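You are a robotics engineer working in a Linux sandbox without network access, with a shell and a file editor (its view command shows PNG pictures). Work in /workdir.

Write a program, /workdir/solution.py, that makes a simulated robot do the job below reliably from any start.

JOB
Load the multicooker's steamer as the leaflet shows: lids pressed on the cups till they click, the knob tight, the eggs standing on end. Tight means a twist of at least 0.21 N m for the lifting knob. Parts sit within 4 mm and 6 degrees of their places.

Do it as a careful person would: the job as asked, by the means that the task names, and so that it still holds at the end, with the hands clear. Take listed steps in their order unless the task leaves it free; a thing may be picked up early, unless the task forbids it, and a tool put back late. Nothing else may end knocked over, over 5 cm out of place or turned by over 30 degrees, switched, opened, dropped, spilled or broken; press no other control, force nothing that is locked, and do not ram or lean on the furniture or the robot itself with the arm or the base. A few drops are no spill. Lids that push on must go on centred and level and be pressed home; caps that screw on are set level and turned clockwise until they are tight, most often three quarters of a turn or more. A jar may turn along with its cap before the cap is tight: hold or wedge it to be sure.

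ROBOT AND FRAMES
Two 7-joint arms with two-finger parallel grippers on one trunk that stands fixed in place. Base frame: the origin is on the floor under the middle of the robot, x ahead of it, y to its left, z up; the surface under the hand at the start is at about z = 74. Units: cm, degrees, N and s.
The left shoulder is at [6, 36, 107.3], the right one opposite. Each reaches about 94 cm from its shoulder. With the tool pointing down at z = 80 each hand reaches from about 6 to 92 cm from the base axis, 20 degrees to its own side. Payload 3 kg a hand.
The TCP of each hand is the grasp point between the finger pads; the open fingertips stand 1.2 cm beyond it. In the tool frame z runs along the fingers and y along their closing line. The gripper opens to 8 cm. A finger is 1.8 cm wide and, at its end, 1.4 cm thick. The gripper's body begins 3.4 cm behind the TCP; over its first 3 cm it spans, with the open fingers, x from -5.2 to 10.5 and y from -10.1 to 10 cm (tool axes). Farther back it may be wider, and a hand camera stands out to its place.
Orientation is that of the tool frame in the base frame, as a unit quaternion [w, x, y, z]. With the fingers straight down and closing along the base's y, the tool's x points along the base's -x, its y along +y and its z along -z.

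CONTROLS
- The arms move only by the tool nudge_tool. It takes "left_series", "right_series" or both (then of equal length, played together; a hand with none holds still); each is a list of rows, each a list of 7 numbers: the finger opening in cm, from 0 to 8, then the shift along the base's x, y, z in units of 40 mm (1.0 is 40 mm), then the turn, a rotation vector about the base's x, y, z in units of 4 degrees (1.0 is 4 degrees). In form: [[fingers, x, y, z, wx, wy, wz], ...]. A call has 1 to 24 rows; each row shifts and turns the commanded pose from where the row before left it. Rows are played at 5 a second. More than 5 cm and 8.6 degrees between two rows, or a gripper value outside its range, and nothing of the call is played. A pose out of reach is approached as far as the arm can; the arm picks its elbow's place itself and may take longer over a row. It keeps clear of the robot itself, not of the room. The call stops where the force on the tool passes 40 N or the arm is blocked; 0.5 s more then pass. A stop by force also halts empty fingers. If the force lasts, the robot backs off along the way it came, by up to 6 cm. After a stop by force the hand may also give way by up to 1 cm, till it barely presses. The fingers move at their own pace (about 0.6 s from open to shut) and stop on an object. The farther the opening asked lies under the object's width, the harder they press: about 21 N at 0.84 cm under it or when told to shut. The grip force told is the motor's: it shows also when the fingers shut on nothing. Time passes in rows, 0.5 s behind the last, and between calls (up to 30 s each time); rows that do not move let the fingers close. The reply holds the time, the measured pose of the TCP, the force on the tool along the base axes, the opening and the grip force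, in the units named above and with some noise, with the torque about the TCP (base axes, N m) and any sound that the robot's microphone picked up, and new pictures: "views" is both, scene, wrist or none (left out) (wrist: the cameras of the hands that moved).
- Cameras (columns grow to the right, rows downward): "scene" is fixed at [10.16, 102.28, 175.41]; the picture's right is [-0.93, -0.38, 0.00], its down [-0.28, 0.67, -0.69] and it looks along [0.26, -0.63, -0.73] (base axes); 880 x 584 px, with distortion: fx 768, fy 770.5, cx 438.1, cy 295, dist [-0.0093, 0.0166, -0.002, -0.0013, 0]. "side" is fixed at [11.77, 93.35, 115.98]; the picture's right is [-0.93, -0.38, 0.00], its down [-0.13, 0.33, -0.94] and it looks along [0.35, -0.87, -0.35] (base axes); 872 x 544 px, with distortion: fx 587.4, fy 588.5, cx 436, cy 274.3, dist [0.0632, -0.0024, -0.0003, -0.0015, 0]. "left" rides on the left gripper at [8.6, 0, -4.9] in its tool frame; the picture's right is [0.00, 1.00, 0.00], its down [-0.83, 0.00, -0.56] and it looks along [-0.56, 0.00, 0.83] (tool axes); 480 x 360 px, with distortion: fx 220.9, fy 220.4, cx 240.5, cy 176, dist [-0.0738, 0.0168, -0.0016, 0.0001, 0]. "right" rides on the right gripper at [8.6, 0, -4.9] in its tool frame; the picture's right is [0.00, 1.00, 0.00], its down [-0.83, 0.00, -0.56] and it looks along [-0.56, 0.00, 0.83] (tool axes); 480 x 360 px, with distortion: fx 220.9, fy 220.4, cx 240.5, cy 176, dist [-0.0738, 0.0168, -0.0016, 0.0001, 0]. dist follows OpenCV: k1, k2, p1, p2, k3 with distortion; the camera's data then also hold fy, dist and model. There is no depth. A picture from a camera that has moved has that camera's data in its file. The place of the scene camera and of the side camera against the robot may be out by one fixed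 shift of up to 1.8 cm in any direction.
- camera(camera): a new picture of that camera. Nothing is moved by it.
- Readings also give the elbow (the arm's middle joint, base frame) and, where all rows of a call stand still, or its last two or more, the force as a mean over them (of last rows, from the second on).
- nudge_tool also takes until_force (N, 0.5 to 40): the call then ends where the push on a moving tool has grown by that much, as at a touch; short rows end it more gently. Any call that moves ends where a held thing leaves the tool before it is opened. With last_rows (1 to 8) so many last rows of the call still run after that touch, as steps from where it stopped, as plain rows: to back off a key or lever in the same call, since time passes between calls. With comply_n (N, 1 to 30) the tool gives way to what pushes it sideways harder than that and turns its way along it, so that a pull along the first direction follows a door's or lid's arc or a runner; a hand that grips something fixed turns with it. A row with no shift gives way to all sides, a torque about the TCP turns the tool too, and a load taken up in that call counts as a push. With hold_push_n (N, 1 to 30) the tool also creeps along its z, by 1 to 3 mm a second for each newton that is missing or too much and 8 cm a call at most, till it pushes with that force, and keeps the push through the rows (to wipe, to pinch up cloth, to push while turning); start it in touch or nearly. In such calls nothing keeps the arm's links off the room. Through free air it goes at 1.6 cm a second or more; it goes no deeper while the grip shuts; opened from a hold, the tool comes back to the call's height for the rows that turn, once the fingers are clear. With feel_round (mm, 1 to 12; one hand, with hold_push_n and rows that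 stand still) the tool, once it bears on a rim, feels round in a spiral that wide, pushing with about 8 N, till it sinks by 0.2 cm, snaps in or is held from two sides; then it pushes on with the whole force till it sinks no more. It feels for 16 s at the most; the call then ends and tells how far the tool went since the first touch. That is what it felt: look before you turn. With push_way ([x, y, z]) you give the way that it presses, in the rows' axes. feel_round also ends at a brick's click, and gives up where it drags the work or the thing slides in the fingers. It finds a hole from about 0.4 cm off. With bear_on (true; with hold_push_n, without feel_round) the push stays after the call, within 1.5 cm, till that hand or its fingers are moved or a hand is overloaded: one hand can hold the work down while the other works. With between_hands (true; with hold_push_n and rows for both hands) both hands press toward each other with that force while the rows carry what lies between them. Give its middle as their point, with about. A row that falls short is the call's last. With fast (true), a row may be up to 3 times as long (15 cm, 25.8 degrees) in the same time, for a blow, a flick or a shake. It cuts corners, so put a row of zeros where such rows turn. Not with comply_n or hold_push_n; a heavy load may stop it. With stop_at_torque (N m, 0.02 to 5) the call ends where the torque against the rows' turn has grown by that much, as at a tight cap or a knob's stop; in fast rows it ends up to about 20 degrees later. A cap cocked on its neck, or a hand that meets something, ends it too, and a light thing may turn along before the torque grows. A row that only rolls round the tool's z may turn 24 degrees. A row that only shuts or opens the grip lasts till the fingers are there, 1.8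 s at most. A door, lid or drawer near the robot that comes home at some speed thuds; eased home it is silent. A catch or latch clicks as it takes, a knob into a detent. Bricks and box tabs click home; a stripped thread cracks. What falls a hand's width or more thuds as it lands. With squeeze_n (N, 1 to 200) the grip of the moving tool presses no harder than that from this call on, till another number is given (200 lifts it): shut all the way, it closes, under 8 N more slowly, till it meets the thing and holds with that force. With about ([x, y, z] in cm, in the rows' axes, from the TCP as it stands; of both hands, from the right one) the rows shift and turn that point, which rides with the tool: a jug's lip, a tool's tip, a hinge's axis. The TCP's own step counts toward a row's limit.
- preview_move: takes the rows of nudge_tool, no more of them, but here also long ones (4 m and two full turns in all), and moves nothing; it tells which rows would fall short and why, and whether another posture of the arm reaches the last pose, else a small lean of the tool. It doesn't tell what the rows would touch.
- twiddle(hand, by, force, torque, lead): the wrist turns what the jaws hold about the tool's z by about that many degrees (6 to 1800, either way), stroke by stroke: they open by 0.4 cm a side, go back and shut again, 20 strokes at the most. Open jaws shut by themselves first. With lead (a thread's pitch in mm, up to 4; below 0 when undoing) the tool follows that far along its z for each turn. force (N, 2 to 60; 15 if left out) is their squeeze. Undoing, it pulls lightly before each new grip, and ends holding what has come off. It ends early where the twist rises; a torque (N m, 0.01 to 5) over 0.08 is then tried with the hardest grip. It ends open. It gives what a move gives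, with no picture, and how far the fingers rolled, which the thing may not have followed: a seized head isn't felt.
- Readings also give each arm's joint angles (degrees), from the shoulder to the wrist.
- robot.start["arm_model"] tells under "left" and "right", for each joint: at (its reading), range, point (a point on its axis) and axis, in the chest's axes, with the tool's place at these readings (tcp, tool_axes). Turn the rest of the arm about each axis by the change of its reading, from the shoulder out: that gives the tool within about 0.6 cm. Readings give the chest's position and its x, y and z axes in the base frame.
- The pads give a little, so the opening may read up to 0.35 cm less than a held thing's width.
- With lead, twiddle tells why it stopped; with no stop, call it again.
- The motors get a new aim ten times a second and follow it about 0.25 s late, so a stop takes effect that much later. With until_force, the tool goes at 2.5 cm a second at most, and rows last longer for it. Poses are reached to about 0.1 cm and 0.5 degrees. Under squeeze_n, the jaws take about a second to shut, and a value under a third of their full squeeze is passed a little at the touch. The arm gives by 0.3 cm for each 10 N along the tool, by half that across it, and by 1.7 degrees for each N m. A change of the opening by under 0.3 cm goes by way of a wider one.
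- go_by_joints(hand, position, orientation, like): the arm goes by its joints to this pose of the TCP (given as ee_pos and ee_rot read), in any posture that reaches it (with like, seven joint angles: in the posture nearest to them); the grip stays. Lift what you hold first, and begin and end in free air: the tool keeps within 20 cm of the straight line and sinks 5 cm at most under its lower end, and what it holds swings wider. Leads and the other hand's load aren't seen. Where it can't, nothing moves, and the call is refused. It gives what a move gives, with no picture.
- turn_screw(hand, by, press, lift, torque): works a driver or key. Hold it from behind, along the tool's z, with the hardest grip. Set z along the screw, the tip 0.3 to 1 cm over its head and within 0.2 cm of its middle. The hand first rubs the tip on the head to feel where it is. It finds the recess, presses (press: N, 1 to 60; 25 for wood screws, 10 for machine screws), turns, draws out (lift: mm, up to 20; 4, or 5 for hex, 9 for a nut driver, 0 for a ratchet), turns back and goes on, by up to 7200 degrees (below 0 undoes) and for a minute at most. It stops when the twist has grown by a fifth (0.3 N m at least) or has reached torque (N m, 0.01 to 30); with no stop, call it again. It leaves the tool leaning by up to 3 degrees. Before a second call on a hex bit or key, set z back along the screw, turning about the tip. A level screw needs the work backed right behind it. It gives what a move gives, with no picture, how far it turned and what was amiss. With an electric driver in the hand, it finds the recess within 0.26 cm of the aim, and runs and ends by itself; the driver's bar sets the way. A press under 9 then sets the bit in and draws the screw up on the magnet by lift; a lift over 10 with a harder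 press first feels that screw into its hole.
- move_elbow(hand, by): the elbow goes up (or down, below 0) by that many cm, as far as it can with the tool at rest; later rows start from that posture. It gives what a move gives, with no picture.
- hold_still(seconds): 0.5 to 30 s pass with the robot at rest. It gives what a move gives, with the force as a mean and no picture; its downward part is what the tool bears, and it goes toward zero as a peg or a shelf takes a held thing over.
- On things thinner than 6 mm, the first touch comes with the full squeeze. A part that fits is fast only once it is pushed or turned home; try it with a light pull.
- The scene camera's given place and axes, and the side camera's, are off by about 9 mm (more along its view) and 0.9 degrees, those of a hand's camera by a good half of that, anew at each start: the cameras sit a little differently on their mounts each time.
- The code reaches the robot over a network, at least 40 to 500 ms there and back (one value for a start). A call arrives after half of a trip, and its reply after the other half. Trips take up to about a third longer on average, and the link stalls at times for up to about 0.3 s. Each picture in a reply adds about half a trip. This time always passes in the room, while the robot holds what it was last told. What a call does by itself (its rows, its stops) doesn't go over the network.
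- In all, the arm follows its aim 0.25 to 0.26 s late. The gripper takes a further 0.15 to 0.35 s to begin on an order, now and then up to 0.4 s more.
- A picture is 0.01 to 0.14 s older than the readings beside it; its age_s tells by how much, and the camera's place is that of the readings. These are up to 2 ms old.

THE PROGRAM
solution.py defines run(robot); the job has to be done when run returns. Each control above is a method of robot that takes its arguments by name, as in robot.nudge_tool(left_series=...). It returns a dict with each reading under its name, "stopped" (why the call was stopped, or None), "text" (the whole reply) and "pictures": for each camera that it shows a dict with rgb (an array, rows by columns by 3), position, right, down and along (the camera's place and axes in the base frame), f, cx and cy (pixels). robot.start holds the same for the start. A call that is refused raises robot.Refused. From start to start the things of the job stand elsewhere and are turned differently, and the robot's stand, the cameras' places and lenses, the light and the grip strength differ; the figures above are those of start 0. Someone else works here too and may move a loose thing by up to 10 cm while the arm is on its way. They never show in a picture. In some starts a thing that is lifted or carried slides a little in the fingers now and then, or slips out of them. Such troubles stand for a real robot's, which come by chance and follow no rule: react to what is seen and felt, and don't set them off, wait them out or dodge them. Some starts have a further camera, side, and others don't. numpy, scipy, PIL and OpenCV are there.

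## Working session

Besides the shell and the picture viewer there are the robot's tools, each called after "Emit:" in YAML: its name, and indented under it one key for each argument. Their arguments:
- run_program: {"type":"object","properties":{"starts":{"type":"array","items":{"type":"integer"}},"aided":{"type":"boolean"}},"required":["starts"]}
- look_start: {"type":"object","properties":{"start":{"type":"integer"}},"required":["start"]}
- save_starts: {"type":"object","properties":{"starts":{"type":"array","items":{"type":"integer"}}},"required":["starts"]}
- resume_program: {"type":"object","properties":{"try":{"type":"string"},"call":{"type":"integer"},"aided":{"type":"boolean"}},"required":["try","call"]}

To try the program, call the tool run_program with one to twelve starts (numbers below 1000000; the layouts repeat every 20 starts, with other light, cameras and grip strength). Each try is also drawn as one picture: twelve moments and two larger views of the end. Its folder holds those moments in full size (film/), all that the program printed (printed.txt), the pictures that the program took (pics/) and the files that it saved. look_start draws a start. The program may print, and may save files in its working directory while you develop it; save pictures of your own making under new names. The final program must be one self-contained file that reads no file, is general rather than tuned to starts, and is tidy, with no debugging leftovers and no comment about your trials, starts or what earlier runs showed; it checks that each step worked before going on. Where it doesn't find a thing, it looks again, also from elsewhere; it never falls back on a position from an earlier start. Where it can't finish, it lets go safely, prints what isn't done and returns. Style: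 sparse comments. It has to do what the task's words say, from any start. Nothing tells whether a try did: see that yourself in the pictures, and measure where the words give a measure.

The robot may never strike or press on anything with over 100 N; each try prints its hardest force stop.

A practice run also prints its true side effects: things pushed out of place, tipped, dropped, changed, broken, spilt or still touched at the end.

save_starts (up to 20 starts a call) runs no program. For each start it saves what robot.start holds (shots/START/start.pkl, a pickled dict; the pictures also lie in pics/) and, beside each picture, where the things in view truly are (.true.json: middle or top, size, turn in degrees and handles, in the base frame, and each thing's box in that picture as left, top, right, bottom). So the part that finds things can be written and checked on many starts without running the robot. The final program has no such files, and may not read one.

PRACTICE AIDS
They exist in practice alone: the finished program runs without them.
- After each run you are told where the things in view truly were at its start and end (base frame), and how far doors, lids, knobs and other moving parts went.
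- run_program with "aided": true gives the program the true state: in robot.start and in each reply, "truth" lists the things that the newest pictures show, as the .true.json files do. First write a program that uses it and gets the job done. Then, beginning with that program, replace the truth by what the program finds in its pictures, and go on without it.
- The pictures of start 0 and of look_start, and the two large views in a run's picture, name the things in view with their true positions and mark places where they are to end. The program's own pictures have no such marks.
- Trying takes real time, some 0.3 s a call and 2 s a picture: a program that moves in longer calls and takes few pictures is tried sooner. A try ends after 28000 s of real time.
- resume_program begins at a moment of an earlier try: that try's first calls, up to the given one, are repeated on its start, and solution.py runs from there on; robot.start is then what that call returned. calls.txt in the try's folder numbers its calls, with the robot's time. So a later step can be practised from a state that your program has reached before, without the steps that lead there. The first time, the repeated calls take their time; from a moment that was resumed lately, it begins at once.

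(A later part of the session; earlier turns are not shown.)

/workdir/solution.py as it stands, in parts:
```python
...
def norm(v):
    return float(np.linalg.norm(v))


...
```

View /tmp/m235.png

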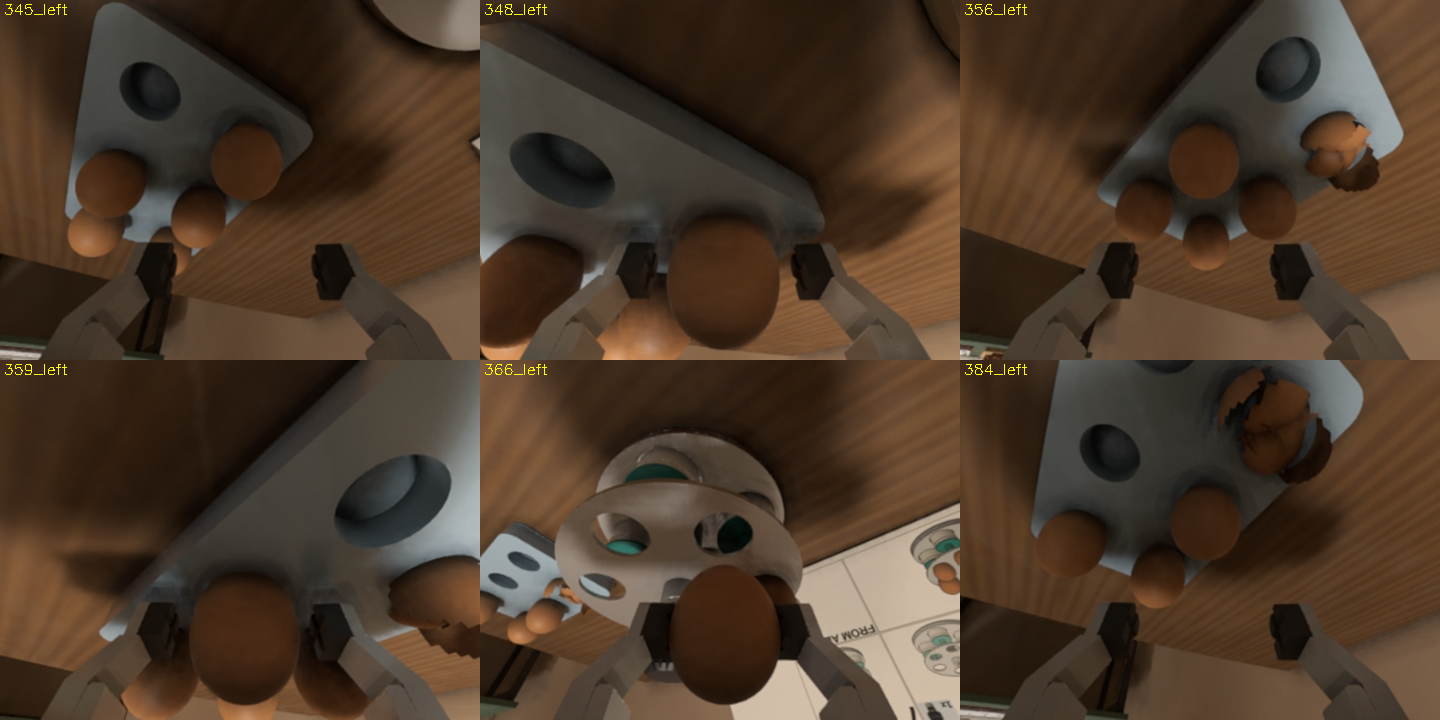

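```bash
cd /workdir && python - <<'E'
import numpy as np
# base x,y,yaw | cups | sleeve | rack x,y,yaw | eggs | lids   (true end states reported for run 040)
D={
232:((76.6,14.5,-160),[(71.5,16.9),(74.2,9.5),(81.6,12.2),(79.0,19.5)],(76.5,14.5),(76.6,14.5,140),[(82.4,16.6),(77.7,20.6),(81.3,10.5),(75.5,8.4),(71.8,18.5),(70.7,12.4)],[(79.0,19.5),(71.5,16.9),(81.6,12.2)]),
233:((33.3,-7.5,-93),[(37.4,-3.8),(29.1,-11.3),(29.5,-3.4),(37.0,-11.7)],(33.3,-7.5),(33.3,-7.6,147),[(33.6,-1.4),(38.5,-11.0),(28.1,-4.2),(38.8,-4.8),(32.9,-13.8),(27.7,-10.3)],[(37.0,-11.7),(29.1,-11.3),(37.4,-3.8)]),
234:((53.5,6.4,89),[(49.5,2.4),(57.3,2.5),(49.6,10.5),(57.4,10.3)],(53.4,6.4),(53.5,6.5,-91),[(53.5,12.7),(48.1,9.6),(53.4,.3),(58.9,9.5),(58.8,3.3),(48.1,3.4)],[(57.4,10.3),(49.6,10.5),(57.3,2.5)]),
236:((60.0,6.8,-99),[(64.5,10.1),(55.5,3.6),(63.2,2.3),(56.7,11.3)],(59.9,6.9),(60.0,6.9,141),[(60.9,13.0),(55.1,10.7),(59.0,.7),(65.7,9.1),(64.8,3.0),(54.2,4.6)],[(63.2,2.3),(55.5,3.6),(64.5,10.1)]),
237:((54.3,10.0,-90),[(58.2,14.0),(50.4,14.0),(58.2,6.1),(50.4,6.1)],(54.3,10.0),(54.3,10.0,-30),[(48.9,13.1),(59.7,13.1),(54.3,3.8),(59.7,6.9),(54.3,16.2),(48.9,6.9)],[(50.4,6.1),(50.4,14.0),(58.2,6.1)]),
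238:((63.4,4.8,-171),[(66.6,9.4),(58.9,8.1),(67.9,1.5),(60.0,.3)],(63.3,4.9),(63.3,4.8,-110),[(65.5,10.7),(67.3,0),(61.2,-1),(69.4,5.9),(59.4,9.6),(57.2,3.8)],[(66.6,9.4),(58.9,8.1),(67.9,1.5)]),
239:((59.1,-4.9,149),[(57.8,.5),(64.5,-3.5),(60.4,-10.3),(53.6,-6.3)],(59.1,-4.9),(59.1,-4.8,90),[(59.2,1.4),(53.8,-1.7),(59.1,-11.0),(64.5,-1.8),(64.5,-8.0),(53.7,-7.9)],[(60.4,-10.3),(53.6,-6.3),(64.5,-3.5)]),
240:((49.8,4.0,-41),[(55.4,4.3),(49.4,9.6),(44.2,3.8),(50.1,-1.5)],(49.8,4.0),(49.8,4.1,-102),[(51.0,10.1),(45.1,8.2),(43.9,2.1),(55.7,6.0),(54.4,0),(48.5,-2.0)],[(50.1,-1.5),(44.2,3.8),(55.4,4.3)]),
241:((51.7,8.8,-85),[(56.0,5.3),(47.3,12.4),(48.1,4.5),(55.2,13.0)],(51.7,8.9),(51.6,8.8,96),[(56.7,12.4),(57.3,6.3),(52.2,2.7),(51.0,15.0),(46.0,11.4),(46.6,5.2)],[(55.2,13.0),(47.3,12.4),(56.0,5.3)]),
242:((49.6,5.9,-90),[(45.5,9.9),(45.6,2.1),(53.5,9.9),(53.5,2.0)],(49.6,5.9),(49.6,5.9,30),[(49.6,12.1),(44.2,9.0),(49.5,-.3),(55.0,9.0),(54.9,2.8),(44.2,2.8)],[(53.5,2.0),(45.6,2.1),(53.5,9.9)]),
243:((47.0,11.1,89),[(50.8,7.0),(43.1,7.2),(51.1,14.9),(43.1,15.1)],(47.0,11.1),(47.1,11.1,149),[(52.5,14.0),(47.2,17.3),(52.4,7.8),(41.6,8.1),(46.9,4.9),(41.8,14.3)],[(50.8,7.0),(43.1,7.2),(51.1,14.9)]),
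}
ring=lambda c,r,a:np.array(c[:2])+r*np.c_[np.cos(np.radians(a)),np.sin(np.radians(a))]
off=lambda P,Q:max(np.linalg.norm(Q-p,axis=1).min() for p in np.array(P))*10
for s,(b,cups,sl,rk,eggs,lids) in D.items():
    seats=ring(b,5.6,b[2]+45+90*np.arange(4)); holes=ring(rk,6.2,rk[2]+60*np.arange(6))
    print(s,'mm: cups %.1f lids %.1f sleeve %.1f rack %.1f eggs %.1f | rack turn %.0f deg'%(off(cups,seats),off(lids,np.array(cups)),off([sl],np.array([b[:2]])),off([rk[:2]],np.array([b[:2]])),off(eggs,holes),(rk[2]-b[2]+30)%60-30))
E
cmp solution.py runs/040_start243/solution.py && echo "solution.py is the file that was run"; grep -n "^import\|^from" solution.py; grep -n "open(\|pickle\|imwrite\|imread\|truth\|sleep\|hold_still\|np.load\|np.save" solution.py; grep -n "print(" solution.py; grep -n "#" solution.py | cut -c1-150; python -m pyflakes solution.py 2>&1 | head
```

```text
232 mm: cups 1.0 lids 0.0 sleeve 1.0 rack 0.0 eggs 0.8 | rack turn 0 deg
233 mm: cups 0.8 lids 0.0 sleeve 0.0 rack 1.0 eggs 1.4 | rack turn 0 deg
234 mm: cups 1.6 lids 0.0 sleeve 1.0 rack 1.0 eggs 1.3 | rack turn 0 deg
236 mm: cups 1.0 lids 0.0 sleeve 1.4 rack 1.0 eggs 1.3 | rack turn 0 deg
237 mm: cups 0.8 lids 0.0 sleeve 0.0 rack 0.0 eggs 0.3 | rack turn 0 deg
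238 mm: cups 1.1 lids 0.0 sleeve 1.4 rack 1.0 eggs 1.1 | rack turn 1 deg
239 mm: cups 0.8 lids 0.0 sleeve 0.0 rack 1.0 eggs 1.0 | rack turn 1 deg
240 mm: cups 1.9 lids 0.0 sleeve 0.0 rack 1.0 eggs 1.1 | rack turn -1 deg
241 mm: cups 1.3 lids 0.0 sleeve 1.0 rack 1.0 eggs 1.0 | rack turn 1 deg
242 mm: cups 1.6 lids 0.0 sleeve 0.0 rack 0.0 eggs 1.0 | rack turn 0 deg
243 mm: cups 1.3 lids 0.0 sleeve 0.0 rack 1.0 eggs 1.1 | rack turn 0 deg
solution.py is the file that was run
2:from collections import namedtuple
3:from functools import cache, cached_property
4:from itertools import product, takewhile
6:import cv2
7:import numpy as np
8:from scipy import ndimage
9:from scipy.optimize import least_squares
10:from scipy.spatial.distance import cdist
11:from scipy.spatial.transform import Rotation
1657:                print('Trying again: %s.' % mishap)
1674:                        print('Trying again: %s.' % mishap)
1693:                print('Could not tidy up: %s.' % mishap)
1697:        print('Not done: %s.' % ', '.join(undone) if undone else 'The steamer is loaded.')
1705:        print('Giving up: %s.' % mishap)
58:# ---------------------------------------------------------------- the parts
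66:# Stacked cylinders (radius, from, to), measured from the foot.
77:# Circular edges (x, y, z, radius, face); face is 1 on a top, -1 on a bottom, 0 on a wall.
94:# Redness and blueness against the table's, and their spread.
100:# Where that colour shows: a circle's radius and height.
224:# ---------------------------------------------------------------- seeing
514:# ---------------------------------------------------------------- moving
629:        # With the tool nearly in line with the forearm, a small lean to the side flips the wrist.
748:# ---------------------------------------------------------------- the job
750:# height: of the TCP over the foot; ledge: what the fingertips must stay over; play: of the fingers on the way down.
761:# How far over its place a part first meets the steamer.
820:    # ------------------------------------------------------------ room to move
881:            # What the load was found beside needs no wider berth than it has.
928:            # A load that has sunk to the fingertips is left where it is, not taken higher.
943:    # ------------------------------------------------------------ looking
1223:    # ------------------------------------------------------------ planning
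1240:            # An egg in a narrow gap is pinched with the fingertips, over the tray's and the base's rim.
1252:            # The rack's hub has twelve flats, and turns in the fingers unless it is held by two of them.
1255:            # An egg that leans in a hole may be taken higher up and less squarely, to keep the fingertips off the rim.
1339:        # What stands on its head need only be tipped till it falls on its side.
1365:    # ------------------------------------------------------------ handling
1579:                # If the steamer is where it should be, the post's corners may lie the other way.
1588:    # ------------------------------------------------------------ the order of things
python3.13: No module named pyflakes
```

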